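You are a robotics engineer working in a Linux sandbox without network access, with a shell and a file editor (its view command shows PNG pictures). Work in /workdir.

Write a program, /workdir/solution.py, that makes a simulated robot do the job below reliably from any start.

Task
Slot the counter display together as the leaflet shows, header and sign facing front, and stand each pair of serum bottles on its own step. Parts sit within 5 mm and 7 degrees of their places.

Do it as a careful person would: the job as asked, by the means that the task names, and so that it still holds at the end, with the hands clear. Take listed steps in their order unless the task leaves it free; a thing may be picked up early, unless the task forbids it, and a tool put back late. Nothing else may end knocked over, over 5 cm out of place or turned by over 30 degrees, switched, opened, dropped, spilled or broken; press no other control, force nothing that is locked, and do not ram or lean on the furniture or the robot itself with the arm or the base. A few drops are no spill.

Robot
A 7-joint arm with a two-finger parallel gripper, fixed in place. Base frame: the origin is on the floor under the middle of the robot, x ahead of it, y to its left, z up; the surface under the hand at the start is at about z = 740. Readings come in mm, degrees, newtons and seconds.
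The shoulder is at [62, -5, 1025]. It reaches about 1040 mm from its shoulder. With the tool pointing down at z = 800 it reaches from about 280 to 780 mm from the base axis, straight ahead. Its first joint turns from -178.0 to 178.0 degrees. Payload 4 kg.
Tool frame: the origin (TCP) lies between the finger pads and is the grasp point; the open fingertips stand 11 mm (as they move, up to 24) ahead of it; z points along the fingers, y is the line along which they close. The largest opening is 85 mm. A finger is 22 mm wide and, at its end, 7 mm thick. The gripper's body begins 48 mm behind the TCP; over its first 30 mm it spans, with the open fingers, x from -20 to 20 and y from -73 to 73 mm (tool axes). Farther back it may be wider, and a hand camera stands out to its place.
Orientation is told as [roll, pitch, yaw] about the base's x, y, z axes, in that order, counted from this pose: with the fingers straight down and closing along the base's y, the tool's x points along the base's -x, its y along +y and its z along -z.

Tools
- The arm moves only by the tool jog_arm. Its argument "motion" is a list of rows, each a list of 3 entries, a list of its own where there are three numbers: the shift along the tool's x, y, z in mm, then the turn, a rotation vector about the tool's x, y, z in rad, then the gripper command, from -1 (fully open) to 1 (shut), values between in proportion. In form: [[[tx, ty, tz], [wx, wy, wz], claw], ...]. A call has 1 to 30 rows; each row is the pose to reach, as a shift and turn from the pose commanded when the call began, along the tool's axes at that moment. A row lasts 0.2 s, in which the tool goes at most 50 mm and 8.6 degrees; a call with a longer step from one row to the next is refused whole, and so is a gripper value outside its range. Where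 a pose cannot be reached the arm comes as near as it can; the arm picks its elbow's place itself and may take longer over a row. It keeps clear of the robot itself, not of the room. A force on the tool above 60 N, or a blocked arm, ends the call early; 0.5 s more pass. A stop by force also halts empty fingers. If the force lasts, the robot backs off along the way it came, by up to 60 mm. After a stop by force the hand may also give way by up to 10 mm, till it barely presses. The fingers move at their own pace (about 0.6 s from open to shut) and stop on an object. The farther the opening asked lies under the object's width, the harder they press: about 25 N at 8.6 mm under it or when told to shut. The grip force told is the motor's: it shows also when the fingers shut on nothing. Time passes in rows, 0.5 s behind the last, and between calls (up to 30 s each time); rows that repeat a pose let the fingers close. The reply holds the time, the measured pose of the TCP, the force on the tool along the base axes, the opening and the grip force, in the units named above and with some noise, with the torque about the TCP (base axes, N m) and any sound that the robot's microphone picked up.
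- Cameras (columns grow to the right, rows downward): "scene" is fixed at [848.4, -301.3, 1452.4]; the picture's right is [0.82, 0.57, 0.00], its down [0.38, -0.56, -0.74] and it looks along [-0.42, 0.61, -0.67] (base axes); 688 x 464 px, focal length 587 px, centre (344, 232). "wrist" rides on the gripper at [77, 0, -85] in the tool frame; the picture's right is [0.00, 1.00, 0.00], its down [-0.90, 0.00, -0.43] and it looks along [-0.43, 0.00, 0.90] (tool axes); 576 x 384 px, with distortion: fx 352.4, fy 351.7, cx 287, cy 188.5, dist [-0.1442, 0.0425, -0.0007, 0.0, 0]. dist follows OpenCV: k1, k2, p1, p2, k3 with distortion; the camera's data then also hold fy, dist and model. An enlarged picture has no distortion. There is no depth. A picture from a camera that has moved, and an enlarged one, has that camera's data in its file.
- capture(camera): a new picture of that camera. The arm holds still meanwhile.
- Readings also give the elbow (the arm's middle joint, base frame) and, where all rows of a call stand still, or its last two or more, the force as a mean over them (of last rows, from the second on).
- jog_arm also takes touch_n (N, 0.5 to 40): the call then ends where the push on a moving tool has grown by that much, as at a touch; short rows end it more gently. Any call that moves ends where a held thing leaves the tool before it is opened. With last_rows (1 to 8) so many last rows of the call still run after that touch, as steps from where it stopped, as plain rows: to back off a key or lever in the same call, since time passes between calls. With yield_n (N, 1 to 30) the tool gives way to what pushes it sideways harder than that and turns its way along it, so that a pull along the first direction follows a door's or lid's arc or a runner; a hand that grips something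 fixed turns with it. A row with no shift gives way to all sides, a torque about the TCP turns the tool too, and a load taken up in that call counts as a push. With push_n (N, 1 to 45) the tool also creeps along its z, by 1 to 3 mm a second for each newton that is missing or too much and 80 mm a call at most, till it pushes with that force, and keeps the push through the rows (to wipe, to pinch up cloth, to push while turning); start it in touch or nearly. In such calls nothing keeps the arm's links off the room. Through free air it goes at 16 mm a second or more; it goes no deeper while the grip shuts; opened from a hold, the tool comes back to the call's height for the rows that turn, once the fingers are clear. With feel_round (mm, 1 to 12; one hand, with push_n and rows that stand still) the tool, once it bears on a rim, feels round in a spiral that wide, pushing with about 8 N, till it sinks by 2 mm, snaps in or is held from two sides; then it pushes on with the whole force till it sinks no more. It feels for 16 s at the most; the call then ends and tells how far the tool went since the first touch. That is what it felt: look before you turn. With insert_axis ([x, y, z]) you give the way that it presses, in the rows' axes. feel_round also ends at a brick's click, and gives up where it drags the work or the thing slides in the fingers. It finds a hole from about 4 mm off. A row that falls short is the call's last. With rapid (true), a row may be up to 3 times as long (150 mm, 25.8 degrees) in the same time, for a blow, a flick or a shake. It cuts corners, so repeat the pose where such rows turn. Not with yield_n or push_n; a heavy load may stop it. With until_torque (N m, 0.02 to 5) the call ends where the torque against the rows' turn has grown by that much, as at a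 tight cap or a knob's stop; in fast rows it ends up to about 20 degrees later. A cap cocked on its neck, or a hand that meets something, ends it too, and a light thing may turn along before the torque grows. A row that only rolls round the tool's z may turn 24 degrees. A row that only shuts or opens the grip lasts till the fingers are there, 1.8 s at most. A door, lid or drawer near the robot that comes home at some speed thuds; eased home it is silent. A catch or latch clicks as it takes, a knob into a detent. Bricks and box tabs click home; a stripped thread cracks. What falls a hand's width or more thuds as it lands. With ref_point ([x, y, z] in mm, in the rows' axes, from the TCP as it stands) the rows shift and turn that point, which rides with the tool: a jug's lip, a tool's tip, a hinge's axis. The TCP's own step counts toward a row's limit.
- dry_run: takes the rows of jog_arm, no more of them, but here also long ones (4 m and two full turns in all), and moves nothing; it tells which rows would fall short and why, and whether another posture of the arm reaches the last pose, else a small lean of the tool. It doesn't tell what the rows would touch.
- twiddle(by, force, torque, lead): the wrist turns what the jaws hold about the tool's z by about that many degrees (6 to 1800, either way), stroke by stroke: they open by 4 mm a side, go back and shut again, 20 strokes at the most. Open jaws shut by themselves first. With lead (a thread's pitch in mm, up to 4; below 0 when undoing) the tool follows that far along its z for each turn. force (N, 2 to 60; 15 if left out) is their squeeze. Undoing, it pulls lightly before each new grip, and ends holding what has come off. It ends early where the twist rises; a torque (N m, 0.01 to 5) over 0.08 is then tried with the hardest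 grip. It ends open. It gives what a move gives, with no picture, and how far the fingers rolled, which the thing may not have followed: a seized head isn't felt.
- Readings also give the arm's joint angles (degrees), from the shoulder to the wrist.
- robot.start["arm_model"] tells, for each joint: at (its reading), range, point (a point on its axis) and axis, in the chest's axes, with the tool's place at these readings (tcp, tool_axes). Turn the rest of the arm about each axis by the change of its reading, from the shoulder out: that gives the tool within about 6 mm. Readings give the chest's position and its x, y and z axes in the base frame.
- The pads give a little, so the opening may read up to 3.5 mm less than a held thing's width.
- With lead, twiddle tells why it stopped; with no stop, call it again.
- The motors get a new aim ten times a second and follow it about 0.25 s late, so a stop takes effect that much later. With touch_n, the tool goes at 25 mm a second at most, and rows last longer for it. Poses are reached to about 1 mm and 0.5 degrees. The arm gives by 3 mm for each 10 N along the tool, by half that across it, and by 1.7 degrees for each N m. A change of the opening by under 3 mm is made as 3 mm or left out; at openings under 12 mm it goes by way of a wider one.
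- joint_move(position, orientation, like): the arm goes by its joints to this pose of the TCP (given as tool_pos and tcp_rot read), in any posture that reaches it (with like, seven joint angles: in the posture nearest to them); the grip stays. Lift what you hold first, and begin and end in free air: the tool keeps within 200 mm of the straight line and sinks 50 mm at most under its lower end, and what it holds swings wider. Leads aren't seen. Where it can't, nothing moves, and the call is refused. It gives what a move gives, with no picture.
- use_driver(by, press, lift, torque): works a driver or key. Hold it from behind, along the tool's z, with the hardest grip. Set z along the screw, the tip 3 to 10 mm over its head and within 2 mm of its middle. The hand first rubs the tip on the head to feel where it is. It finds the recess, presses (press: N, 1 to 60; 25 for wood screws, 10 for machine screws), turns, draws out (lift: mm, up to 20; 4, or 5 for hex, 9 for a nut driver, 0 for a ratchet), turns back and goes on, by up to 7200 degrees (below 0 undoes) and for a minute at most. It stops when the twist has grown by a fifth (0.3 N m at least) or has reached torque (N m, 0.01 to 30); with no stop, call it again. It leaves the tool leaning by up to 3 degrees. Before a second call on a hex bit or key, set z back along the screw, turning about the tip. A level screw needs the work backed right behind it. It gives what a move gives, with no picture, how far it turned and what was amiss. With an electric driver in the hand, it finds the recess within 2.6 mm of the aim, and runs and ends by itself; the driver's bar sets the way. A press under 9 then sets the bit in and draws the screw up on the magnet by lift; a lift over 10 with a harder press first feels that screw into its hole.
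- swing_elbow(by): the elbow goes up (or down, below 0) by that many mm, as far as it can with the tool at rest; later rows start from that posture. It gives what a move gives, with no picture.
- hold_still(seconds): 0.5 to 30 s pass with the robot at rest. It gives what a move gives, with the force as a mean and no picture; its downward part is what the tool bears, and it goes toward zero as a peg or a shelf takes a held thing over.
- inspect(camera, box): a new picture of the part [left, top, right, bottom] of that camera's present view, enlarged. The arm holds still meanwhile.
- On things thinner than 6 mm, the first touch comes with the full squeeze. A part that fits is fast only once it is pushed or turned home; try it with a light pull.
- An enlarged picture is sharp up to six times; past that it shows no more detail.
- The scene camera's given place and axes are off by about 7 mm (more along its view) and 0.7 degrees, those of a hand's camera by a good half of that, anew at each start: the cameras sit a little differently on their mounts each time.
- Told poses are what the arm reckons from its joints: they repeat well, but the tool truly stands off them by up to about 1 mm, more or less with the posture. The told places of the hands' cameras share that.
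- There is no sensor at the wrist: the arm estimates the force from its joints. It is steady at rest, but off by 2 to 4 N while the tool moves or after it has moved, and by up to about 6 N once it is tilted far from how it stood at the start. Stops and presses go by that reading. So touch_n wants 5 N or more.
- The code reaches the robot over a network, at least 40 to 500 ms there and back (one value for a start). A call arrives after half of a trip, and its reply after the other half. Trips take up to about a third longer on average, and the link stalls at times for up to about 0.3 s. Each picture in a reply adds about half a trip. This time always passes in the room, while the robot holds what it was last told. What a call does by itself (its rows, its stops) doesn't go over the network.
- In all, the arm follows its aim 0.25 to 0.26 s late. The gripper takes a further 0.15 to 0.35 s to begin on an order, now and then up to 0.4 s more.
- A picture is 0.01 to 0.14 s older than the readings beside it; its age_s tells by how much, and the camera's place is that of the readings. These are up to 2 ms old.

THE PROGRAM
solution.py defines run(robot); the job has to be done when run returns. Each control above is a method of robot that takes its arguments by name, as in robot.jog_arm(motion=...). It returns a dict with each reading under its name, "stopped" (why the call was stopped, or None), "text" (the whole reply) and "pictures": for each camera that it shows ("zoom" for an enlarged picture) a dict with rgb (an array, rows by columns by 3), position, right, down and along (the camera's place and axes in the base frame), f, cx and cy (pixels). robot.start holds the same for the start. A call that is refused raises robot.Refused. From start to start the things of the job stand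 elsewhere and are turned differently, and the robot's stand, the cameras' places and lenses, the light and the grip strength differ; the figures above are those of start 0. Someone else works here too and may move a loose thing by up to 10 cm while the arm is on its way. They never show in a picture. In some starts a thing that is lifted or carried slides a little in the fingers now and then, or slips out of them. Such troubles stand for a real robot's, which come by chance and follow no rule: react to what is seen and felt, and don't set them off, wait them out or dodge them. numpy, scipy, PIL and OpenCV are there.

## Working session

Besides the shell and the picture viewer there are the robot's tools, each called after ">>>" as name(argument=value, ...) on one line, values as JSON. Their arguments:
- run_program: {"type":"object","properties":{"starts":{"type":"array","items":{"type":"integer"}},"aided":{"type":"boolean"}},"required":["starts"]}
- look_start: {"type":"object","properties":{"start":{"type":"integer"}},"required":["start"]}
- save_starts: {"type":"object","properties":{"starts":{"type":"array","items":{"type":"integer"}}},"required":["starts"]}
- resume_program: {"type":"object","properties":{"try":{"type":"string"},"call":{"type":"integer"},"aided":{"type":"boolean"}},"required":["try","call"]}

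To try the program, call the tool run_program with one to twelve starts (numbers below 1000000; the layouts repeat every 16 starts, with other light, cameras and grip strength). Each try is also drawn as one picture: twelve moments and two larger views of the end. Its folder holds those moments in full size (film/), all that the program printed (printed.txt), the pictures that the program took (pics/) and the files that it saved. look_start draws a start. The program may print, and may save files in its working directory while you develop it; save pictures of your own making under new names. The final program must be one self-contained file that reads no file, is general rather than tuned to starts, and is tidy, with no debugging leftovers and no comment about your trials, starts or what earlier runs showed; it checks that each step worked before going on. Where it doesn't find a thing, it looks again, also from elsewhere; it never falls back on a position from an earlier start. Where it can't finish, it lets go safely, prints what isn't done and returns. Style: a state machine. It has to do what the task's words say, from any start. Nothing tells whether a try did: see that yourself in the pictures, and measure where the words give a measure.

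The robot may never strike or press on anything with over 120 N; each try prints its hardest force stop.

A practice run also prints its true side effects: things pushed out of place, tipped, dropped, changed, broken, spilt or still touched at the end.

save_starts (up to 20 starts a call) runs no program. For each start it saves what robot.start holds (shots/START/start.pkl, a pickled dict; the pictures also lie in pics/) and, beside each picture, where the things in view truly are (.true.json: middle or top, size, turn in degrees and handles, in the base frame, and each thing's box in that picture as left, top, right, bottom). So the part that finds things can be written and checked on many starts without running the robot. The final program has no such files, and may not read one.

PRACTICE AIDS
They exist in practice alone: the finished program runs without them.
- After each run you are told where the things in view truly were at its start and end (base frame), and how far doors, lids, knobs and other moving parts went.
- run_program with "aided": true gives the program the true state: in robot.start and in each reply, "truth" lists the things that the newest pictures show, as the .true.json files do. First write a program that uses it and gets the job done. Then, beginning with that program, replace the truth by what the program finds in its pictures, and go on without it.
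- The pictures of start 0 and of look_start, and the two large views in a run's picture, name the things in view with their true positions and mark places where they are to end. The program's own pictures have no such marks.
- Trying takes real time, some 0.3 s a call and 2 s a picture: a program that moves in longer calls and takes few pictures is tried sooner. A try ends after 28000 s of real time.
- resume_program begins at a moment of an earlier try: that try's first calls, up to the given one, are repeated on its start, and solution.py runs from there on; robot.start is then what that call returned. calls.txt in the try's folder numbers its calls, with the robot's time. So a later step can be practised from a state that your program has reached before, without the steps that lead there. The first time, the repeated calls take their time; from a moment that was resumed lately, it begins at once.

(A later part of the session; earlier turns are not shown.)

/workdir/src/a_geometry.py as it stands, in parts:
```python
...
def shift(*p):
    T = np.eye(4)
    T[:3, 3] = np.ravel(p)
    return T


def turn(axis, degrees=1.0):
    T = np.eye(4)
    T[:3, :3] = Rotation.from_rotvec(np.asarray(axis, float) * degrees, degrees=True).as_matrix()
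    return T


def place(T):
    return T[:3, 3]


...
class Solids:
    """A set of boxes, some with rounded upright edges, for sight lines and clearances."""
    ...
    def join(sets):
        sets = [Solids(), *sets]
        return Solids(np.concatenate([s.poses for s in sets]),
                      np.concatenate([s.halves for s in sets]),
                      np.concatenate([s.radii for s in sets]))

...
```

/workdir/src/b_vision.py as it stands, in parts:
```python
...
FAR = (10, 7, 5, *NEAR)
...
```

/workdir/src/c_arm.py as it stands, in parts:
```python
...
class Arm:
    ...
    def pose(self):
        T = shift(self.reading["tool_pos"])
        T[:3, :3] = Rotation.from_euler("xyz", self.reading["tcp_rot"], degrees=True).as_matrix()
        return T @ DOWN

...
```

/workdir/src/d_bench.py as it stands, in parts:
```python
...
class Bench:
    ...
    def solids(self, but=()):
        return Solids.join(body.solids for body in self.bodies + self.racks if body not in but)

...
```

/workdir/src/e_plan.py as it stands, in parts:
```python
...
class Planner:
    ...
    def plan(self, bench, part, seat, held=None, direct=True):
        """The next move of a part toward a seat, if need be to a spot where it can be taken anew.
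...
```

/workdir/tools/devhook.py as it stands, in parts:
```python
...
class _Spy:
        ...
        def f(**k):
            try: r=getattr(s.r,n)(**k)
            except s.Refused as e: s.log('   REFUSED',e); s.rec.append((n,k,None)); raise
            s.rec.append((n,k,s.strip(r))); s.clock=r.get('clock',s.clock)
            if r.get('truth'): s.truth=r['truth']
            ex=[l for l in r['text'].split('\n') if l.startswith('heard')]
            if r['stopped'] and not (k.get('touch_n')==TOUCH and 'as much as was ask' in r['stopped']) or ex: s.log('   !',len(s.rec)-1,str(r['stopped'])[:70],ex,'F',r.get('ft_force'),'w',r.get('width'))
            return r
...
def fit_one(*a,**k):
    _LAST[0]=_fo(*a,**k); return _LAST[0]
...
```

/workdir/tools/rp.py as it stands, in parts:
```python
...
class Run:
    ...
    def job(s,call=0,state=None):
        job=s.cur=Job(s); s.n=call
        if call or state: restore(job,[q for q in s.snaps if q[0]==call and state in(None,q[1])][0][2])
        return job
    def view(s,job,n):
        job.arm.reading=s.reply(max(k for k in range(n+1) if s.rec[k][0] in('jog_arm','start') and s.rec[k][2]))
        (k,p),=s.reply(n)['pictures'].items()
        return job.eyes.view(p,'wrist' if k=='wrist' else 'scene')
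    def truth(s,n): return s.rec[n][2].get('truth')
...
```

```bash
cd /workdir && cat tools/rp.py tools/lg.py tools/devhook.py tools/build.py; cat /tmp/s13.py
```

```text
"""Offline replay helpers: r=Run('013_start4'); job=r.job(call[,state]); r.view(job,call)."""
import sys,glob,pickle,types,time,os
sys.path.insert(0,'/workdir/tools'); import build
S=types.ModuleType('S'); sys.modules['S']=S; exec(compile(build.source(True),'/workdir/solution.py','exec'),S.__dict__)
globals().update({k:v for k,v in S.__dict__.items() if not k.startswith('__')})
from PIL import Image
np.set_printoptions(suppress=True,precision=2,linewidth=170)
class Diverged(Exception): pass
class Run:
    Refused=type('Refused',(Exception,),{})
    def __init__(s,name):
        s.d=glob.glob(f'/workdir/runs/{name}*')[0] if '_' not in name else f'/workdir/runs/{name}'
        s.rec=pickle.load(open(s.d+'/calls.pkl','rb')); s.n=0
        s.snaps=pickle.load(open(s.d+'/snaps.pkl','rb')) if os.path.exists(s.d+'/snaps.pkl') else []
        fs=sorted(glob.glob(s.d+'/pics/*.png'),key=lambda f:int(os.path.basename(f).split('_')[0]))
        calls=[n for n,c in enumerate(s.rec) if n and c[2] and c[2]['pictures']]
        s.files={n:[f] for n,f in zip(calls[::-1],fs[::-1])}; s.files[0]=fs[:2]
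        s.start=s.reply(0)
    def reply(s,n):
        r=dict(s.rec[n][2]); P={}
        for k,p in r['pictures'].items():
            f=[q for q in s.files.get(n,[]) if q.endswith(k+'.png')]
            P[k]={**p,'rgb':np.array(Image.open(f[0]).convert('RGB')) if f else np.full((464,688,3) if k=='scene' else (384,576,3),128,np.uint8)}
        r['pictures']=P; return r
    def take(s,kind):
        """next recorded reply of this kind; moves may be split differently"""
        if kind=='jog_arm':
            if s.n+1<len(s.rec) and s.rec[s.n+1][0]==kind: s.n+=1
            return s.reply(max(k for k in range(s.n+1) if s.rec[k][0] in('jog_arm','start')))
        s.n+=1
        while s.rec[s.n][0]=='jog_arm': s.n+=1; s.cur.arm.reading=s.reply(s.n-1)
        if s.rec[s.n][0]!=kind: raise Diverged((s.n,kind))
        return s.reply(s.n)
    def jog_arm(s,**k): return s.take('jog_arm')
    def capture(s,**k): return s.take('capture')
    def inspect(s,**k): return s.take('inspect')
    def job(s,call=0,state=None):
        job=s.cur=Job(s); s.n=call
        if call or state: restore(job,[q for q in s.snaps if q[0]==call and state in(None,q[1])][0][2])
        return job
    def view(s,job,n):
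        job.arm.reading=s.reply(max(k for k in range(n+1) if s.rec[k][0] in('jog_arm','start') and s.rec[k][2]))
        (k,p),=s.reply(n)['pictures'].items()
        return job.eyes.view(p,'wrist' if k=='wrist' else 'scene')
    def truth(s,n): return s.rec[n][2].get('truth')
def overlay(view,bodies,others=Solids(),s=1,hand=True):
    im=cv2.resize(np.clip(view.image*view.camera.gains*1.2,0,255).astype(np.uint8),None,fx=s,fy=s,interpolation=cv2.INTER_CUBIC)
    if hand:
        cs,_=cv2.findContours(cv2.resize((~view.clear[CUT]).astype(np.uint8),None,fx=s,fy=s),cv2.RETR_LIST,cv2.CHAIN_APPROX_NONE); cv2.drawContours(im,cs,-1,(255,0,255),1)
    for b in bodies:
        m=match_edges(b.shape,b.pose,view,Solids.join([others]+[o.solids for o in bodies if o is not b]),1.2)
        if m is None: continue
        ok=(m[4]>.25)&(abs(m[2])<.5+2*m[3])
        for p,o in zip(view.project(m[0]),ok): cv2.circle(im,tuple(np.round(((p+.5)*s-.5)*16).astype(int)),14,(0,255,0) if o else (255,0,0),-1,cv2.LINE_AA,4)
    return im
def sheet(ims,cols,name='a'):
    w=max(i.shape[1] for i in ims);h=max(i.shape[0] for i in ims); M=Image.new('RGB',(w*cols,h*((len(ims)+cols-1)//cols)))
    for k,i in enumerate(ims): M.paste(Image.fromarray(i),(w*(k%cols),h*(k//cols)))
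    M.save(f'/workdir/view/{name}.png')
"""lg.py RUNPREFIX: only the unusual lines of each log, and the end state against the truth."""
import sys,glob,re,pickle,numpy as np
NORMAL={'survey>choose','choose>approach','approach>grasp','grasp>carry','grasp>lift','aim>insert','insert>release','verify>choose','choose>review','review>stop'}
for d in sorted(glob.glob(f'/workdir/runs/{sys.argv[1]}*'),key=lambda d:int(d.split('start')[1])):
    L=open(d+'/log.txt').read().split('\n'); print('==',d.split('/')[-1],'layout',int(d.split('start')[1])%16,L[-2].split()[1] if len(L)>1 and len(L[-2].split())>1 else '',open(d+'/printed.txt').read().strip()[:200])
    seat=''; n=0
    for l in L:
        w=l.split()
        if not w: continue
        m=re.search(r'choose>approach (.*?) cost',l)
        if m: seat=m.group(1)
        odd=len(w)<3 or w[2] not in NORMAL or "missing ['" in l or "to ''" in l
        m=re.search(r'slip\(([^)]*)\)',l)
        if m and max(map(abs,map(float,m.group(1).split())))>3.5: odd=True
        m=re.search(r'misfit\(([^)]*)\) ([\d.]+)',l)
        if m and (np.linalg.norm(list(map(float,m.group(1).split())))>3 or float(m.group(2))>3): odd=True
        m=re.search(r'fit (\d+)/([\d.]+)',l)
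        if m and float(m.group(2))<(.4 if 'bottle' in seat else .55): odd=True
        if odd:
            n+=1
            if n<=int(sys.argv[2] if len(sys.argv)>2 else 14): print('  ',seat[:12].ljust(12),l[:175])
    try:
        rec=pickle.load(open(d+'/calls.pkl','rb')); T=[c[2]['truth'] for c in rec if c[2] and c[2].get('truth') and any('plinth' in t['name'] for t in c[2]['truth'])][-1]
        pl=[t for t in T if 'plinth' in t['name']][0]; yk=[k for k in pl if k.startswith(('turn','yaw'))][0]; a=np.radians(pl[yk]); R=np.array([[np.cos(a),np.sin(a),0],[-np.sin(a),np.cos(a),0],[0,0,1]])
        W=[('side',x,9.3,69) for x in(70,-70)]+[('step',0,-52.3+53*k,46+30*k) for k in range(3)]+[('header',0,88.5,151),('sign',0,-97.7,20)]+[('bottle',x,-52.3+53*k,89+30*k) for k in range(3) for x in(32,-32)]
        E=[]
        for nm,*p in W:
            c=[(np.linalg.norm(R@(np.array(t['centre'])-pl['centre'])-p),t) for t in T if nm in t['name']]
            e,t=min(c,key=lambda c:c[0],default=(99,dict(tilt=0,**{yk:pl[yk]}))); y=0 if nm=='bottle' else abs((t[yk]-pl[yk]+180)%360-180); y=min(y,180-y) if nm=='step' else y
            E.append((nm,e,max(t['tilt'],y)))
        print('   END worst mm %s %.1f, deg %s %.0f'%(*max(E,key=lambda e:e[1])[:2],*max(E,key=lambda e:e[2])[::2]))
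    except Exception as e: print('   END ?',repr(e))
import pickle as _pk, time as _tm, traceback as _tb, io as _io, base64 as _b64, zlib as _zl
_SHAPES={s.name:s for s in [PLINTH,SIDE,STEP,HEADER,SIGN,*BOTTLES,RACKS[SIDE]]}
class _P(_pk.Pickler):
    def persistent_id(s,o):
        if isinstance(o,Shape): return ('shape',o.name)
        if isinstance(o,Spot):
            for k,q in enumerate(SEATS):
                if q is o: return ('seat',k)
        if isinstance(o,type) and globals().get(o.__name__) is o and o.__module__==Job.__module__: return ('cls',o.__name__)
class _U(_pk.Unpickler):
    def persistent_load(s,p): return _SHAPES[p[1]] if p[0]=='shape' else SEATS[p[1]] if p[0]=='seat' else globals()[p[1]]
def snapshot(job):
    d={k:v for k,v in job.__dict__.items() if k not in('robot','arm','eyes','planner','state') and not callable(v)}
    f=_io.BytesIO(); _P(f).dump((d,{k:c.__dict__ for k,c in job.eyes.cameras.items()},job.arm.claw,{k:v for k,v in job.arm.reading.items() if k not in('pictures','truth','text')})); return f.getvalue()
def restore(job,blob):
    d,cams,claw,reading=_U(_io.BytesIO(blob)).load(); job.__dict__.update(d)
    if job.bench and isinstance(job.bench.racks,Solids):
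        b=job.bench; parts=b.parts; b.racks=[]; b.parts=[h for k,h in enumerate(b.homes) if h.shape is not HEADER or abs(h.pose[:3,0]@b.frame[:3,0])>.9]; b.note_homes(); b.parts=parts; b.refusals=set(); job.clues=[]
    job.__dict__.setdefault('in_doubt',False)
    if job.bench:
        if not isinstance(job.bench.__dict__.get('traces'),dict):
            old=job.bench.__dict__.get('traces',[]); job.bench.traces={}
            for q in old: job.bench.traces.setdefault(q.shape,[]).append(q.pose)
        if job.held: job.bench.traces.setdefault(job.plan.part.shape,[job.plan.part.pose])
        for r,h in zip(job.bench.racks,[h for h in job.bench.homes if h.shape in RACKS]): r.shape=RACKS[h.shape]
    job.arm.claw=claw; job.arm.reading=reading
    for k,c in cams.items(): job.eyes.cameras[k].__dict__.update(c)
class _Spy:
    def __init__(s,robot,log,start=None):
        s.r=robot; s.start=start or robot.start; s.Refused=robot.Refused; s.rec=[('start',{},s.strip(s.start))]; s.log=log; s.truth=robot.start.get('truth',[]); s.clock=0; s.snaps=[]
    def strip(s,r): return {**r,'pictures':{k:{a:b for a,b in p.items() if a!='rgb'} for k,p in r.get('pictures',{}).items()}}
    def __getattr__(s,n):
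        def f(**k):
            try: r=getattr(s.r,n)(**k)
            except s.Refused as e: s.log('   REFUSED',e); s.rec.append((n,k,None)); raise
            s.rec.append((n,k,s.strip(r))); s.clock=r.get('clock',s.clock)
            if r.get('truth'): s.truth=r['truth']
            ex=[l for l in r['text'].split('\n') if l.startswith('heard')]
            if r['stopped'] and not (k.get('touch_n')==TOUCH and 'as much as was ask' in r['stopped']) or ex: s.log('   !',len(s.rec)-1,str(r['stopped'])[:70],ex,'F',r.get('ft_force'),'w',r.get('width'))
            return r
        return f
_fo=fit_one; _LAST=[None]
def fit_one(*a,**k):
    _LAST[0]=_fo(*a,**k); return _LAST[0]
def instrument(job,spy,log):
    f1=lambda v:'('+' '.join(f'{x:.1f}' for x in np.ravel(v))+')'
    def terr(b):
        T=[t for t in spy.truth if b.shape.name.split()[-1] in t['name']]
        if not T: return ''
        t=min(T,key=lambda t:norm(t['centre']-place(b.pose))); R=turn(Z,45)[:3,:3]
        return f" err{f1(R@(place(b.pose)-t['centre']))} tilt {angle(b.pose[:3,2],Z):.0f}/{t['tilt']}"
    last={}
    fu=Bench.follow_up
    def follow_up(self,*a,**k):
        last['fits']=fu(self,*a,**k); return last['fits']
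    Bench.follow_up=follow_up
    def wrap_(name):
        h=getattr(job,name)
        def g():
            t=_tm.process_time(); n0=len(spy.rec)-1; h0=job.held; nxt=None
            spy.snaps.append((n0,name,snapshot(job)))
            if UNTIL and name=='approach' and job.seat.name.endswith(tuple(UNTIL.split(','))) and job.bench.at_home(job.plan.part): return State.STOP
            try:
                if name=='carry': forced_drop(job,log)
                nxt=h(); return nxt
            finally:
                x=''; b=job.bench; p=job.plan
                try:
                    fs=lambda q: f" fit {last['fits'][q].seen:.0f}/{last['fits'][q].support:.2f}"
                    if name in('survey','search','review') and b: x='missing '+str([s.name for s in b.missing()])+' '+' '.join(f"{q.shape.name[:4]}{f1(apply(inv(b.frame),place(q.pose)))}t{angle(q.pose[:3,2],Z):.0f}" for q in b.parts if name=='search' and (not any(b.occupant(s,4.5,5.5) is q for s in SEATS)) and not any(norm(place(q.pose)-place(hm.pose))<4 for hm in b.homes))+terr(b.plinth)
                    if name=='choose' and nxt is State.APPROACH: x=f"{job.seat.name} cost {p.cost:.1f} to '{p.target.name}' lean {job.planner.held_over(p.source,p.grasp,p.source.depth)[1]} {job.planner.held_over(p.target,p.grasp,p.target.depth)[1]} tilt {angle((p.source.pose@p.grasp.pose)[:3,2],-Z):.0f} {angle((p.target.pose@p.grasp.pose)[:3,2],-Z):.0f} w{p.grasp.width}{'s'*p.grasp.skims}"+('' if p.target.name else f" at{f1(apply(inv(b.frame),place(p.target.pose)))}t{angle(p.target.pose[:3,2],Z):.0f}")
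                    if name=='approach': x=fs(p.part)+terr(p.part)
                    if name=='grasp': x=f'w {job.arm.width}'+(' scoop' if p.grasp.scoop else f' look {_LAST[0].seen:.0f}/{_LAST[0].support:.2f}/{_LAST[0].least:.2f}')
                    if name=='aim' and job.held: x=f"slip{f1(offset(np.eye(4),inv(job.held.pose)@h0.pose))}"+fs(p.part)+terr(p.part)+' | base'+fs(b.plinth)+terr(b.plinth)
                    if name=='insert' and job.held: x=f"stops {[round(float(c[2]['tool_pos'][2]-place(job.planner.held_over(p.target,job.held,0)[0])[2]),1) for c in spy.rec[n0+1:] if c[2] and c[2]['stopped']]} left {place(job.arm.pose)[2]-place(job.planner.held_over(p.target,job.held,0)[0])[2]:.1f} F{f1(job.arm.reading['ft_force'])} probes {len(job.probes)}"
                    if name=='verify': m=misfit(p.part.shape,p.part.pose,b.seat_pose(job.seat) if p.target.name else p.target.pose); x=f"misfit{f1(m[0])} {m[1]:.1f}"+fs(p.part)+terr(p.part)
                except Exception as e: x='logerr '+repr(e)
                if name not in('carry','release','lift') or nxt is None: log(f"{n0} {spy.clock:.0f}s {name}>{nxt.name.lower() if nxt else 'EXC'} {x}"+(f" cpu{_tm.process_time()-t:.0f}" if _tm.process_time()-t>8 else ''))
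        setattr(job,name,g)
    for s in State:
        if s is not State.STOP: wrap_(s.name.lower())
DROP=None
def forced_drop(job,log):
    """DROP = (salt, {word: chance}): lets go part way along the route, once a seat."""
    if not DROP or job.counts['forced '+job.seat.name]: return
    job.counts['forced '+job.seat.name]+=1
    rng=np.random.default_rng([DROP[0],SEATS.index(job.seat),int(abs(job.robot.start['tool_pos'][0])*10)])
    if rng.random()>max([p for w,p in DROP[1].items() if w in job.seat.name],default=0): return
    t=job.plan.target; pts=np.r_[hand_points(round(job.arm.width)),apply(inv(job.held.pose),job.plan.part.shape.points)]
    poses,rooms=job.planner.route(job.planner.held_over(t,job.held,t.depth+HOVER)[0],pts,job.bench.obstacles())
    share=rng.random()**1.3; n=max(1,int(share*len(poses))); job.move(poses[:n],np.clip(rooms[:n]/35,.3,.8))
    log(f'   DROP {job.seat.name} share {share:.2f} at',np.round(apply(inv(job.bench.frame),place(job.arm.pose@inv(job.held.pose)))))
    job.arm.grip(job.held.width+6); job.held=None; raise Interrupted
def blank(start):
    for k,p in start['pictures'].items(): p['rgb']=np.full((464,688,3) if k=='scene' else (384,576,3),128,np.uint8)
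    return start
RESUME=None
UNTIL=None
def run(robot):
    out=open('log.txt','w')
    def log(*a): print(*a,file=out,flush=True)
    start=None
    if RESUME: start,n0,name,blob,_=min(_pk.loads(_zl.decompress(_b64.b64decode(RESUME))),key=lambda c:norm(np.array(c[4])-robot.start['tool_pos'])); blank(start)
    spy=_Spy(robot,log,start)
    try:
        job=Job(spy)
        if RESUME:
            restore(job,blob); spy.rec+=[('skip',{},None)]*n0; job.state=State[name.upper()]
        instrument(job,spy,log); job.run()
    except Exception: log(_tb.format_exc()); print('crash')
    finally: _pk.dump(spy.rec,open('calls.pkl','wb')); _pk.dump(spy.snaps,open('snaps.pkl','wb'))
"""build.py [dev] [RUN:CALL[:STATE] ...]: dev adds the hook; RUN:CALL embeds snapshots for resume_program."""
import sys,re,glob,pickle,zlib,base64,os
def source(dev):
    out=''
    for p in sorted(glob.glob('/workdir/src/[a-f]_*.py'))+['/workdir/tools/devhook.py']*dev:
        s=re.sub(r'\Afrom [a-z]_\w+ import \*\n\n\n','',open(p).read())
        out+=(s if not out else '\n\n'+s)
    return out
if __name__=='__main__':
    out=source(len(sys.argv)>1); cases=[]
    for a in sys.argv[2:]:
        run,call,*st=a.split(':'); d=f'/workdir/runs/{run}'; rec=pickle.load(open(d+'/calls.pkl','rb'))
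        s=[s for s in pickle.load(open(d+'/snaps.pkl','rb')) if s[0]==int(call)][0]
        pos=[c[2]['tool_pos'] for c in rec[:s[0]+1] if c[2] and 'tool_pos' in c[2]][-1]
        cases.append((rec[0][2],s[0],st[0] if st else s[1],s[2],pos))
    if cases: out=out.replace('RESUME=None','RESUME=%r'%base64.b64encode(zlib.compress(pickle.dumps(cases))))
    if os.environ.get('UNTIL'): out=out.replace('UNTIL=None','UNTIL=%r'%os.environ['UNTIL'])
    if os.environ.get('DROP'): out=out.replace('DROP=None','DROP=%s'%os.environ['DROP'])
    open('/workdir/solution.py','w').write(out)
from rp import *
r=Run('041_start346'); ims=[]
print([(s[0],s[1]) for s in r.snaps if 196<s[0]<290 and s[1] in('aim',)])
bt=[t for t in r.truth(0) or r.truth(5) if 'side' in t['name']]; print([(t['centre'],t['yaw']) for t in bt])
for s in r.snaps:
    if s[1]=='insert' and 196<s[0]<290:
        j=r.job(s[0],'insert'); T=r.truth(s[0]); bd=[t for t in T if 'board' in t['name']]; h=[t for t in T if 'header' in t['name']][0]
        R=turn(Z,45)[:3,:3]; rk=j.plan.target.base
        print(s[0],'rack',R@place(rk.pose),'%.2f'%heading(rk.pose[:3,0]),'board',[(R@t['centre'],t['yaw']) for t in bd],'probe',j.probes[0],'hdr est-true',R@(place(j.plan.part.pose)-h['centre']))
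print([R@t['centre'] for t in bt],[R@t['centre'] for n in range(1,20) for t in r.truth(n) or [] if 'board' in t['name']][:1])
for a in ([s[0] for s in r.snaps if 196<s[0] and s[1]=='aim'][k] for k in (0,4)):
    job=r.job(a,'aim'); views=[r.view(job,a+1),r.view(job,a+2)]; j2=r.job(a+2,'insert')
    ims+=[overlay(v,[j2.plan.target.base,j2.plan.part],j2.bench.solids([j2.plan.target.base])) for v in views]
sheet(ims,2)
```

```bash
cd /workdir && PYTHONPATH=tools:$PYTHONPATH python /tmp/s13.py 2>&1 | tail -20; PYTHONPATH=tools:$PYTHONPATH python tools/lg.py 041_start346 60
```

```text
[(200, 'aim'), (209, 'aim'), (218, 'aim'), (227, 'aim'), (236, 'aim'), (245, 'aim'), (254, 'aim'), (263, 'aim'), (273, 'aim'), (282, 'aim'), (285, 'aim')]
[([454.0, 468.0, 824.0], -45.0), ([412.0, 511.0, 824.0], -45.0)]
202 rack [-10.92 653.03 753.84] -135.05 board [(array([156.27, 692.26, 750.  ]), -45.0)] probe (0, 0) hdr est-true [-1.52  1.68 -0.53]
211 rack [-10.92 653.03 753.84] -135.05 board [(array([156.27, 692.26, 750.  ]), -45.0)] probe (0, 0) hdr est-true [0.1  0.89 0.38]
220 rack [-10.92 653.03 753.84] -135.05 board [(array([156.27, 692.26, 750.  ]), -45.0)] probe (1.2, 1.2) hdr est-true [-0.07  1.29 -0.13]
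229 rack [-10.92 653.03 753.84] -135.05 board [(array([156.27, 692.26, 750.  ]), -45.0)] probe (-1.2, -1.2) hdr est-true [ 0.18  0.82 -0.65]
238 rack [-10.92 653.03 753.84] -135.05 board [(array([156.27, 692.26, 750.  ]), -45.0)] probe (1.2, -1.2) hdr est-true [-0.32  0.35 -1.76]
247 rack [-10.92 653.03 753.84] -135.05 board [(array([156.27, 692.26, 750.  ]), -45.0)] probe (-1.2, 1.2) hdr est-true [-0.31  0.41 -0.56]
256 rack [-10.92 653.03 753.84] -135.05 board [(array([156.27, 692.26, 750.  ]), -45.0)] probe (2.4, 2.4) hdr est-true [-0.62  0.61 -1.48]
265 rack [-10.92 653.03 753.84] -135.05 board [(array([156.27, 692.26, 750.  ]), -45.0)] probe (-2.4, -2.4) hdr est-true [ 0.08  0.69 -0.99]
275 rack [-70.64 653.08 753.84] -134.90 board [(array([156.27, 692.26, 750.  ]), -45.0)] probe (0, 0) hdr est-true [-0.37  1.19 -0.69]
287 rack [-63.27 647.79 754.41] -134.79 board [(array([156.27, 692.26, 750.  ]), -45.0)] probe (0, 0) hdr est-true [-0.51  1.15  0.42]
[array([ -9.9 , 651.95, 824.  ]), array([-70.  , 652.66, 824.  ])] [array([149.91, 697.21, 750.  ])]
== 041_start346 layout 10 760s The display stands complete.
   left side    61 124s insert>aim stops [] left 36.6 F(2.4 2.1 -0.8) probes 7
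   middle step  117 195s aim>carry slip(-1.0 -1.0 1.7 -3.9 -0.4 -0.6) fit 793/0.92 err(-0.9 -0.4 -0.7) tilt 4/5 | base fit 1782/0.98 err(-1.2 0.4 -0.6) tilt 0/0
   top step     131 218s choose>approach top step cost 12.1 to '' lean 14.0 0.0 tilt 10 10 w44 at(249.8 -90.6 14.8)t0
   top step     145 241s aim>carry slip(-0.5 -2.4 7.7 -11.3 -0.1 -1.5) fit 873/0.99 err(-0.6 -0.1 -0.4) tilt 11/12 | base fit 48/1.00 err(-0.3 -0.4 -0.5) tilt 0/0
   top step     157 263s verify>choose misfit(-0.9 0.4 3.5) 1.4 fit 1022/0.99 err(0.4 -1.6 3.0) tilt 1/0
   header       184 300s choose>approach header cost 10.8 to '' lean 8.0 0.0 tilt 0 0 w6 at(-160.1 -85.7 52.5)t0
   header       196 324s lift>EXC 
   header       197 327s recover>carry 
   header       202 347s insert>aim stops [11.5, 11.6] left 34.8 F(1.8 1.9 -3.2) probes 7
   header       211 357s insert>aim stops [12.0, 12.0] left 34.3 F(1.1 3.1 -3.5) probes 6
   header       220 368s insert>aim stops [13.2, 13.1] left 35.8 F(1.3 2.4 -2.2) probes 5
   header       229 378s insert>aim stops [10.8, 10.8] left 35.1 F(1.6 0.7 -4.4) probes 4
   header       238 388s insert>aim stops [10.5, 10.5] left 34.5 F(1.3 1.9 -1.9) probes 3
   header       247 399s insert>aim stops [11.0, 11.0] left 35.1 F(0.1 2.4 -2.9) probes 2
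   header       256 409s insert>aim stops [10.0, 10.0] left 34.7 F(1.0 1.9 -1.1) probes 1
   header       265 420s insert>carry stops [11.4, 11.3] left 35.5 F(3.0 1.3 -3.9) probes 8
   header       275 435s insert>aim stops [11.2, 11.0] left 35.0 F(3.4 1.2 -2.4) probes 7
   header       282 435s aim>carry slip(0.3 -0.0 2.1 0.0 -0.1 0.1) fit 1794/0.95 err(0.1 1.0 -2.8) tilt 0/0 | base fit 494/0.90 err(0.7 0.0 -1.3) tilt 0/0
   header       285 438s aim>insert slip(-0.1 -0.1 -3.7 0.0 0.0 -0.1) fit 1794/0.96 err(-0.5 1.2 0.4) tilt 0/0 | base fit 601/0.83 err(-0.4 0.8 -0.0) tilt 0/0
   header       295 453s verify>search misfit(-0.9 0.2 -1.0) 0.2 fit 1839/0.95 err(-0.6 1.3 -0.1) tilt 0/0
   header       297 469s search>choose missing [] sign(-308.2 -85.0 18.7)t0 pink(90.5 -170.3 32.7)t0 pink(-86.3 -183.7 32.6)t0 yell(32.5 -170.3 32.9)t0 yell(206.1 -169.8 32.5)t0 purp(-25.3 -1
   END worst mm bottle 2.1, deg side 0
```

```bash
cd /workdir && cat src/e_plan.py
```

```text
from d_bench import *


# ------------------------------------------------------------------ grasps and routes

MARGIN = 25.0       # the room that the hand and its load keep on their way
STAND_OFF = 50.0    # how far back the hand stops to look before it grasps
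HOVER = 22.0        # how far over its place a part is held for the last look
SKIM = 5.0          # from how high the fingertips feel their way down beside a flat part
RIM = 6.0           # how far the fingers reach over the edge of a plate that they scoop up
STAGING = 2.0       # the cost of setting a part down and taking it anew


@dataclass(eq=False)
class Grasp:
    pose: np.ndarray        # the tool in the part's frame
    width: float            # what it holds
    opening: float          # how wide the fingers come in
    release: float          # how wide they let go
    cost: float
    skims: bool = False     # whether the fingertips have to reach down to what the part lies on
    scoop: float = 0.0      # the fingers' slant, if it takes a lying plate by an edge with a gap under it
    sure: bool = True       # whether the part can be measured well enough in it to be seated


@lru_cache(maxsize=None)
def hand_points(opening):
    return hand_solids(opening).surface(9)


def pinches(point, closing, way, tilts, openings, cost=0.0, beyond=0.0, skims=False):
    """Grasps whose pads end at or beyond a point, tilted about the line along which they close."""
    attitude = np.eye(4)
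    attitude[:3, :3] = np.array([np.cross(closing, way), closing, way]).T
    back = shift(0, 0, beyond - tip_reach(openings[0]))
    return [Grasp(shift(point) @ attitude @ turn(Y, tilt) @ flip @ back, *openings, cost, skims)
            for tilt in tilts for flip in (UPRIGHT, HALF_TURN)]


def edge_pinches(shape, point, closing, openings, cost):
    """Grasps across the edges of a plate, from either face and at any slant."""
    grasps = []
    for way in (shape.normal, -shape.normal):
        for tilt in range(-60, 61, 15):
            corner = 11 * abs(np.sin(np.radians(tilt)))
            for past, skims in ((-1.0, True), (5.0, False)):
                tips = point + way * (shape.thickness / 2 + past - corner)
                grasps += pinches(tips, closing, way, [tilt], openings, cost + skims, skims=skims)
    return grasps


@lru_cache(maxsize=None)
def usual_grasps(shape):
    """Grasps from above for a part that stands upright."""
    tilts = range(-45, 46, 5)
    if shape is SIDE:
        return pinches((0, 36, 4), X, -Z, range(-20, 21, 4), (6, 30, 17))
    if shape is STEP:
        return [grasp for x in (0, 25, 50) for grasp in
                pinches((x, 0, -6.5), Y, -Z, tilts[1::2], (44, 62, 55), 0.02 * x)]
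    if shape is HEADER:
        return [grasp for x in range(-60, 61, 15) for grasp in
                pinches((x, 0, header_top(x) - 50), Y, -Z, tilts, (6, 34, 44), 0.01 * abs(x))]
    if shape is SIGN:
        return [grasp for z in (4, 8, 11) for grasp in
                pinches((0, 0, z), Y, -Z, range(-20, 21, 10), (4, 16, 15), 0.3 * (z - 4))]
    return pinches((0, 0, 3), Y, -Z, (0, 5, 10, 20), (26, 44, 37))


@lru_cache(maxsize=None)
def all_grasps(shape):
    """The usual grasps, and those for a part that has fallen."""
    all_round, grasps = range(0, 360, 15), []
    if shape is SIDE:
        for y, z in ((30, 0), (70, 20), (65, -50), (0, -50), (-65, -50)):
            grasps += pinches((0, y, z), X, -Z, all_round, (6, 24, 17), 1.5, 8)
        grasps += edge_pinches(SIDE, np.array([0, 79.5, 56]), Y, (25, 39, 37), 2)
        grasps += edge_pinches(SIDE, np.array([0, 53, 25]), Y, (78, 85, 85), 3)
        grasps += edge_pinches(SIDE, np.array([0, -62, -48.5]), Z, (55, 69, 67), 3)
    elif shape is STEP:
        for x in (0, 45, 78):
            grasps += pinches((x, 0, 0), Y, -Z, all_round, (44, 60, 55), 1 + 0.01 * x, 5)
        for x, y in product((0, 45), (-19, 19)):
            grasps += pinches((x, y, 0), Z, -Y, all_round, (30, 46, 42), 2, 14)
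    elif shape is HEADER:
        for x, z in product((-75, 0, 75), (-25, 15)):
            grasps += pinches((x, 0, z), Y, -Z, all_round, (6, 24, 20), 1.5, 8)
        rim = [((x, 0, header_top(x)), -unit(np.array([x / 98 ** 2, 0, (header_top(x) - 23.5) / 29 ** 2])))
               for x in 98 * np.cos(np.radians(range(10, 171, 5)))]
        rim += [((x, 0, -52.5), Z) for x in (-86, *range(-56, 57, 8), 86)]
        rim += [((x, 0, z), -X * np.sign(x)) for x, z in product((-98, 98), range(-42, 20, 8))]
        for (point, way), (slant, opening, cost) in product(rim, ((40, 22, 3), (50, 27, 5))):
            grasps += [replace(grasp, scoop=slant, sure=False)
                       for grasp in pinches(point, Y, way, [0], (6, opening, 20), cost, RIM)]
    elif shape is SIGN:
        for x, z in product((-22, 0, 22), (-7, 7)):
            grasps += pinches((x, 0, z), Y, -Z, all_round, (4, 16, 15), 2, 4)
        for z in (-9, 9):
            grasps += edge_pinches(SIGN, Z * z, X, (80, 85, 85), 3)
        for x in (-22, 22):
            grasps += edge_pinches(SIGN, X * x, Z, (42, 56, 54), 2)
    else:
        for z, tilt in product((0, -10), range(35, 136, 10)):
            cos, sin = np.cos(np.radians(tilt)), np.sin(np.radians(tilt))
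            across = pinches((0, 0, z - 10 * cos), Y, -Z, [tilt], (26, 42, 37), 1, (7.5 - 11 * abs(cos)) / sin)
            grasps += [replace(grasp, sure=False) for grasp in across]
    hands = {grasp.opening: hand_solids(grasp.opening) for grasp in grasps}
    return usual_grasps(shape) + [grasp for grasp in grasps
                                  if hands[grasp.opening].at(grasp.pose).clearance(shape.points) > 1.5]


def scooping(part, grasp):
    """The tool's poses before the edge of a lying plate, with a fingertip under it, and on the way up."""
    flat = part.pose @ grasp.pose
    fingers, under = flat[:3, 2], -np.sign(flat[2, 1])
    hinge, inward = part.points[(part.points @ fingers).argmax()], unit(fingers * [1, 1, 0])
    angles = np.linspace(0, grasp.scoop + 90 - angle(fingers, Z), 6)
    turns = [turned_about(hinge, np.cross(Z, inward), degrees) for degrees in angles]
    T = turns[-1] @ flat
    edge = apply(flat, (0, under * grasp.width / 2, tip_reach(grasp.width) - RIM))
    pad = apply(T, (0, under * grasp.opening / 2, tip_reach(grasp.opening) - RIM))
    arc = [shift(apply(raised, edge) - pad + 2 * inward) @ T for raised in turns]
    return [shift(-9 * inward) @ arc[0], *arc]


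# The planner's rounds: the grasps, how often the part may be taken anew, and the cost that ends the search.
SEARCH_ORDER = [(usual_grasps, 0, 9), (usual_grasps, 1, 14), (all_grasps, 0, 10), (all_grasps, 1, 19),
                (all_grasps, 4, np.inf)]


@dataclass
class Plan:
    part: Body
    grasp: Grasp
    source: Spot        # where the part rests, as the twin pose that the grasp refers to
    target: Spot        # where it is to go, likewise
    cost: float


class Planner:
    """Chooses grasps and collision-free ways within the arm's reach."""

    def __init__(self, arm):
        self.arm = arm
        self.mishaps = []       # poses that the tool failed to reach or to grasp at

    def held_over(self, spot, grasp, height):
        """The tool's pose with the part lifted out of a spot, leaning as the reach demands; and the lean."""
        T = shift(Z * height) @ spot.pose @ grasp.pose
        across = unit(T[:3, 1] * [1, 1, 0])
        facing = across @ self.arm.outward(place(T))
        pivot = place(spot.pose) + Z * spot.mouth - across * np.sign(facing) * (grasp.width / 2 - 3)
        return self.arm.lean(T, pivot, np.cross(Z, across) if abs(facing) > 0.6 else None)

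    def before(self, T):
        """The pose from which the hand goes straight in to T."""
        return self.arm.lean(T @ shift(0, 0, -STAND_OFF), apply(T, (0, 0, 10)))[0]

    def room(self, T, grasp, opening, obstacles):
        """The room round the hand and the wrist at a grasp and on the way to it."""
        points, wrist = hand_points(opening), self.arm.wrist(T)
        room = obstacles.clearance(apply(T, points))
        if grasp.skims and room > -1:
            room = obstacles.clearance(apply(shift(Z * SKIM) @ T, points))
        if room > 0:
            forearm = wrist - self.arm.forearm(wrist) * np.array([[0], [90], [180]])
            room = min(room, obstacles.clearance(apply(self.before(T), points)),
                       obstacles.distances(forearm).min() - 75)
        return room

    def failures(self, T):
        return sum(norm(place(T) - place(pose)) < 80 and norm(offset(T, pose)[3:]) < 18 for pose in self.mishaps)

    def access(self, spot, grasp, opening, obstacles):
        """The cheapest way to hold a part in a spot with this grasp: (cost, twin spot)."""
        options = []
        for twin in spot.shape.twins:
            T = spot.pose @ twin @ grasp.pose
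            if T[2, 2] < 0.1 and (abs(T[2, 1]) < 0.3 or not spot.shape.round):
                way, tilt = replace(spot, pose=spot.pose @ twin), angle(T[:3, 2], -Z)
                top, lean = self.held_over(way, grasp, spot.depth)
                cramped = norm((self.arm.wrist(top) - self.arm.shoulder)[:2]) < 0.39 * self.arm.span
                if lean <= spot.lean and self.arm.at_ease(top) and not cramped:
                    options.append((4 * lean / spot.lean + 0.1 * lean + 0.015 * tilt + 0.0005 * tilt ** 2
                                    + abs(self.arm.roll(T)) / 100 + 1.5 * self.failures(T) ** 2, way))
        best = np.inf, None
        for cost, way in sorted(options, key=lambda option: option[0]):
            if cost < best[0]:
                room = self.room(self.held_over(way, grasp, 0)[0], grasp, opening, obstacles)
                cost += 0.1 * max(9 - room, 0) ** 2
                if room > 0.5 and cost < best[0]:
                    best = cost, way
        return best

    def scoop_access(self, part, grasp, obstacles):
        """What it costs to scoop a plate up, and the spot that it is raised to."""
        if abs((part.pose @ grasp.pose)[2, 1]) > 0.8:
            way = scooping(part, grasp)
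            room = min(self.room(T, grasp, grasp.opening, obstacles) for T in way[:2])
            if room > 0 and self.arm.at_ease(way[0]) and self.arm.at_ease(way[1]):
                raised = Spot(part.shape, way[-1] @ inv(grasp.pose), 10, 0, 2)
                cost, spot = self.access(raised, grasp, grasp.opening, obstacles)
                return cost + 0.5 * max(5 - room, 0), spot
        return np.inf, None

    def plan(self, bench, part, seat, held=None, direct=True):
        """The next move of a part toward a seat, if need be to a spot where it can be taken anew.

        With direct off, the part is only to be set down out of the way. Returns None if that can't be done.
        """
        obstacles, goal = bench.obstacles([part]), bench.goal(seat)
        source = None if held else bench.spot_of(part)

        @lru_cache(maxsize=None)
        def access(spot, grasp):
            if spot is goal and not grasp.sure:
                return np.inf, None
            return self.access(spot, grasp, grasp.release if spot is goal else grasp.opening, obstacles)

        @lru_cache(maxsize=None)
        def pick_up(grasp):
            return self.scoop_access(part, grasp, obstacles) if grasp.scoop else access(source, grasp)

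        @lru_cache(maxsize=None)
        def stages_for(family):
            return [stage for stage in bench.stages(part, self.arm.shoulder, family is all_grasps)
                    if direct or held or norm(place(stage.pose) - place(part.pose)) > 100]

        def onward_costs(stages, grasps, regrasps):
            """What it costs to bring the part to the seat by way of each stage; legs to stages count half."""
            grasps = [grasp for grasp in grasps if not grasp.scoop and (regrasps > 1 or access(goal, grasp)[1])]
            holds = np.array([[access(stage, grasp)[0] + grasp.cost / 2 for grasp in grasps] for stage in stages])
            seating = np.array([access(goal, grasp)[0] + grasp.cost / 2 for grasp in grasps])
            stops = STAGING + np.array([stage.risk for stage in stages])
            costs = stops + (holds + seating).min(1, initial=np.inf)
            for _ in range(regrasps - 1):
                holding = (holds / 2 + costs[:, None]).min(0)
                costs = np.minimum(costs, stops + (holds / 2 + holding).min(1))
            return costs if direct else np.minimum(costs, 60 + stops)

        best = Plan(part, held, source, goal, np.inf)
        for family, regrasps, enough in SEARCH_ORDER:
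            grasps = family(part.shape)
            picks = {held: (0, None)} if held else {grasp: pick_up(grasp) for grasp in grasps}
            picks = {grasp: pick for grasp, pick in picks.items() if pick[0] < np.inf}
            stages = stages_for(family) if picks and regrasps else []
            targets = [(goal, 1, 0)] if direct else []
            if stages:
                targets += zip(stages, [0.5] * len(stages), onward_costs(stages, grasps, regrasps))
            targets.sort(key=lambda target: target[2])
            for (target, share, onward), (grasp, (pick, start)) in product(targets, picks.items()):
                if (grasp.cost + pick) * share + onward < best.cost:
                    put, end = access(target, grasp)
                    cost = (grasp.cost + pick + put) * share + onward
                    if cost < best.cost:
                        best = Plan(part, grasp, start, end, cost)
            if best.cost < enough:
                return best
        return None

    def route(self, goal, points, obstacles):
        """Poses to a goal that keep the points (in the tool frame) clear, and the room at each."""
        start = self.arm.pose
        ends = [obstacles.clearance(apply(T, points)) for T in (start, goal)]
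        extremes = points[::len(points) // 60]
        high = max(place(start)[2], place(goal)[2])
        best = np.inf, None, None
        for midway, rise, inward in product((0.5, 0, 1), (0, 20, 40, 65, 90, 120, 160, 200, 260), (0, 70, 140)):
            cost = rise + inward + 100 * (midway != 0.5)
            if cost < best[0]:
                corners = [np.r_[place(T)[:2], high + rise] for T in (start, goal)]
                middle = np.mean(corners, 0)
                corners.insert(1, middle - self.arm.outward(middle) * inward)
                poses = self.arm.sweep(start, goal, corners, midway)
                rooms = np.array([obstacles.clearance(apply(T, points)) for T in poses])
                swung = np.array([[norm((apply(T, extremes) - apply(end, extremes))[:, :2], axis=1).min()
                                   for T in poses] for end in (start, goal)])
                wanted = np.minimum(MARGIN, (np.array(ends)[:, None] - 1 + 0.4 * swung).min(0))
                cost += 25 * max((wanted - rooms).max(), 0) + 250 * any(not self.arm.at_ease(T) for T in poses[2:])
                if cost < best[0]:
                    best = cost, poses, rooms
        return best[1:]
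```

View /workdir/view/a.png

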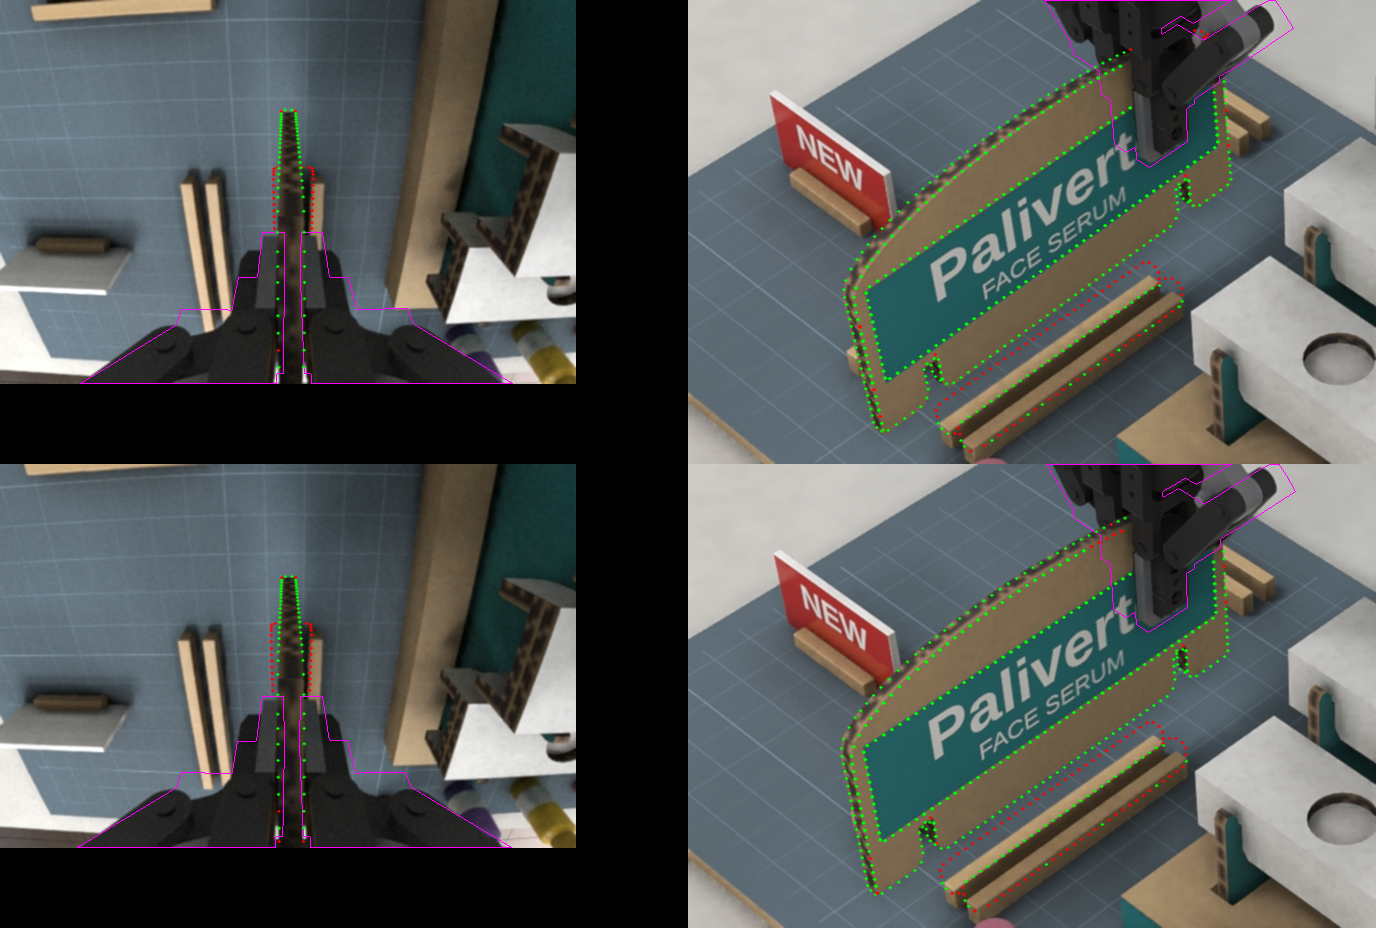

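```bash
cd /workdir && cat > /tmp/s14.py <<'E'
from rp import *
import glob
R=turn(Z,45)[:3,:3]
for d in sorted(glob.glob('/workdir/runs/04[01]_*'))+sorted(glob.glob('/workdir/runs/03[6-9]_*')):
    name=d.split('/')[-1]
    try: r=Run(name)
    except Exception as e: continue
    for s in r.snaps:
        if s[1]!='aim': continue
        try: job=r.job(s[0],'aim')
        except Exception: continue
        if job.plan.target.base not in job.bench.racks: continue
        a=s[0]
        nxt=[q for q in r.snaps if q[0]==a+2]
        if not nxt: continue
        views=[r.view(job,a+1),r.view(job,a+2)]; j2=r.job(a+2,nxt[0][1])
        rack=job.plan.target.base
        others=Solids.join([job.bench.solids([rack]), j2.plan.part.solids])
        t=time.time()
        fits=[fit_one(rack.shape,rack.pose@shift(x,y,0),views,(4,4,1,.05,.05,1),others,FAR[2:]) for x,y in product((0,-8,8),repeat=2)]
        b=max(fits,key=lambda f:f.merit)
        T=r.truth(a+2); bd=[t_ for t_ in T if 'board' in t_['name']]
        bd0=[t_['centre'] for n in range(1,20) for t_ in r.truth(n) or [] if 'board' in t_['name']][:1]
        print(name,a,job.plan.part.shape.name,'best',R@(place(b.pose)-place(rack.pose)),'%.0f/%.2f'%(b.seen,b.support),'old',R@(place(j2.plan.target.base.pose)-place(rack.pose)) if j2.plan.target.base is not None else None,'board',R@(np.array(bd[0]['centre'])-bd0[0]) if bd and bd0 else None,'%.1fs'%(time.time()-t))
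E
PYTHONPATH=tools:$PYTHONPATH python /tmp/s14.py 2>&1 | tail -50; grep -n "RACKS" src/a_geometry.py
```

```text
040_start304 337 sign best [ 0.37  0.43 -0.95] 661/0.82 old [ 0.38  0.6  -1.58] board [0. 0. 0.] 0.3s
040_start306 334 sign best [ 0.29  0.55 -1.49] 595/0.83 old [ 0.24  0.72 -1.69] board [0. 0. 0.] 0.3s
040_start311 336 sign best [-0.51  1.05 -1.78] 594/0.82 old [-0.29  1.07 -1.54] board [0.71 0.71 0.  ] 0.3s
040_start315 336 sign best [ 0.5  -0.09 -1.79] 633/0.82 old [ 0.5  -0.4  -1.47] board [ 0.71 -0.71  0.  ] 0.3s
041_start314 192 header best [ 0.14 -1.14 -1.88] 488/0.78 old [ 0.12 -1.8  -1.46] board [ 0.   -1.41  0.  ] 0.3s
041_start314 232 header best [-0.07  0.8  -0.66] 483/0.68 old [-0.08 -0.13 -0.4 ] board [ 0.   -1.41  0.  ] 0.3s
041_start319 198 header best [-7.48  0.11 -0.4 ] 560/0.50 old [-0.79 -0.35 -0.55] board [0. 0. 0.] 0.3s
041_start319 201 header best [7.74 0.49 0.01] 566/0.75 old [ 0.17 -0.54 -0.22] board [0. 0. 0.] 0.3s
041_start319 210 header best [ 0.44  0.81 -0.59] 697/0.67 old [ 0.27  0.56 -0.85] board [0. 0. 0.] 0.3s
041_start330 189 header best [-0.11 -2.65 -2.1 ] 539/0.77 old [-0.14 -2.99 -1.75] board [ 0.   -2.83  0.  ] 0.3s
041_start330 198 header best [-0.11  0.37 -0.55] 562/0.78 old [-0.1  -0.06 -0.57] board [ 0.   -2.83  0.  ] 0.3s
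041_start346 200 header best [ 6.83 -4.39 -1.21] 441/0.74 old [0. 0. 0.] board [ 6.36 -4.95  0.  ] 0.3s
041_start346 209 header best [ 6.88 -4.35 -1.17] 447/0.75 old [0. 0. 0.] board [ 6.36 -4.95  0.  ] 0.3s
041_start346 218 header best [ 6.76 -4.1  -1.32] 450/0.76 old [0. 0. 0.] board [ 6.36 -4.95  0.  ] 0.3s
041_start346 227 header best [ 6.91 -4.31 -1.16] 440/0.73 old [0. 0. 0.] board [ 6.36 -4.95  0.  ] 0.3s
041_start346 236 header best [ 6.78 -4.32 -1.28] 447/0.75 old [0. 0. 0.] board [ 6.36 -4.95  0.  ] 0.3s
041_start346 245 header best [ 6.92 -4.35 -1.1 ] 450/0.74 old [0. 0. 0.] board [ 6.36 -4.95  0.  ] 0.3s
041_start346 254 header best [ 6.7  -4.26 -1.38] 440/0.74 old [0. 0. 0.] board [ 6.36 -4.95  0.  ] 0.3s
041_start346 263 header best [ 7.14 -4.59 -0.83] 440/0.73 old [0. 0. 0.] board [ 6.36 -4.95  0.  ] 0.3s
041_start346 273 header best [ 6.59 -4.4  -1.16] 454/0.73 old [0. 0. 0.] board [ 6.36 -4.95  0.  ] 0.3s
041_start346 282 header best [ 6.51 -4.46 -1.24] 451/0.75 old [ 5.59 -4.67  3.88] board [ 6.36 -4.95  0.  ] 0.3s
041_start346 285 header best [ 1.78 -0.14 -4.09] 475/0.73 old [ 1.78 -0.61 -3.3 ] board [ 6.36 -4.95  0.  ] 0.3s
041_start362 187 header best [ 7.29  3.62 -0.02] 467/0.78 old [ 0.62  0.85 -2.23] board [0. 0. 0.] 0.3s
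041_start362 196 header best [8.01 3.36 0.02] 540/0.64 old [ 0.01  0.34 -0.23] board [0. 0. 0.] 0.3s
Traceback (most recent call last):
  File "/tmp/s14.py", line 23, in <module>
    bd0=[t_['centre'] for n in range(1,20) for t_ in r.truth(n) or [] if 'board' in t_['name']][:1]
                                                     ~~~~~~~^^^
  File "/workdir/tools/rp.py", line 45, in truth
    def truth(s,n): return s.rec[n][2].get('truth')
                           ^^^^^^^^^^^^^^^
AttributeError: 'NoneType' object has no attribute 'get'
393:RACKS = {SIDE: make_rack(60, 6.6), HEADER: make_rack(45, 6.6), SIGN: make_rack(25, 4.6)}
```

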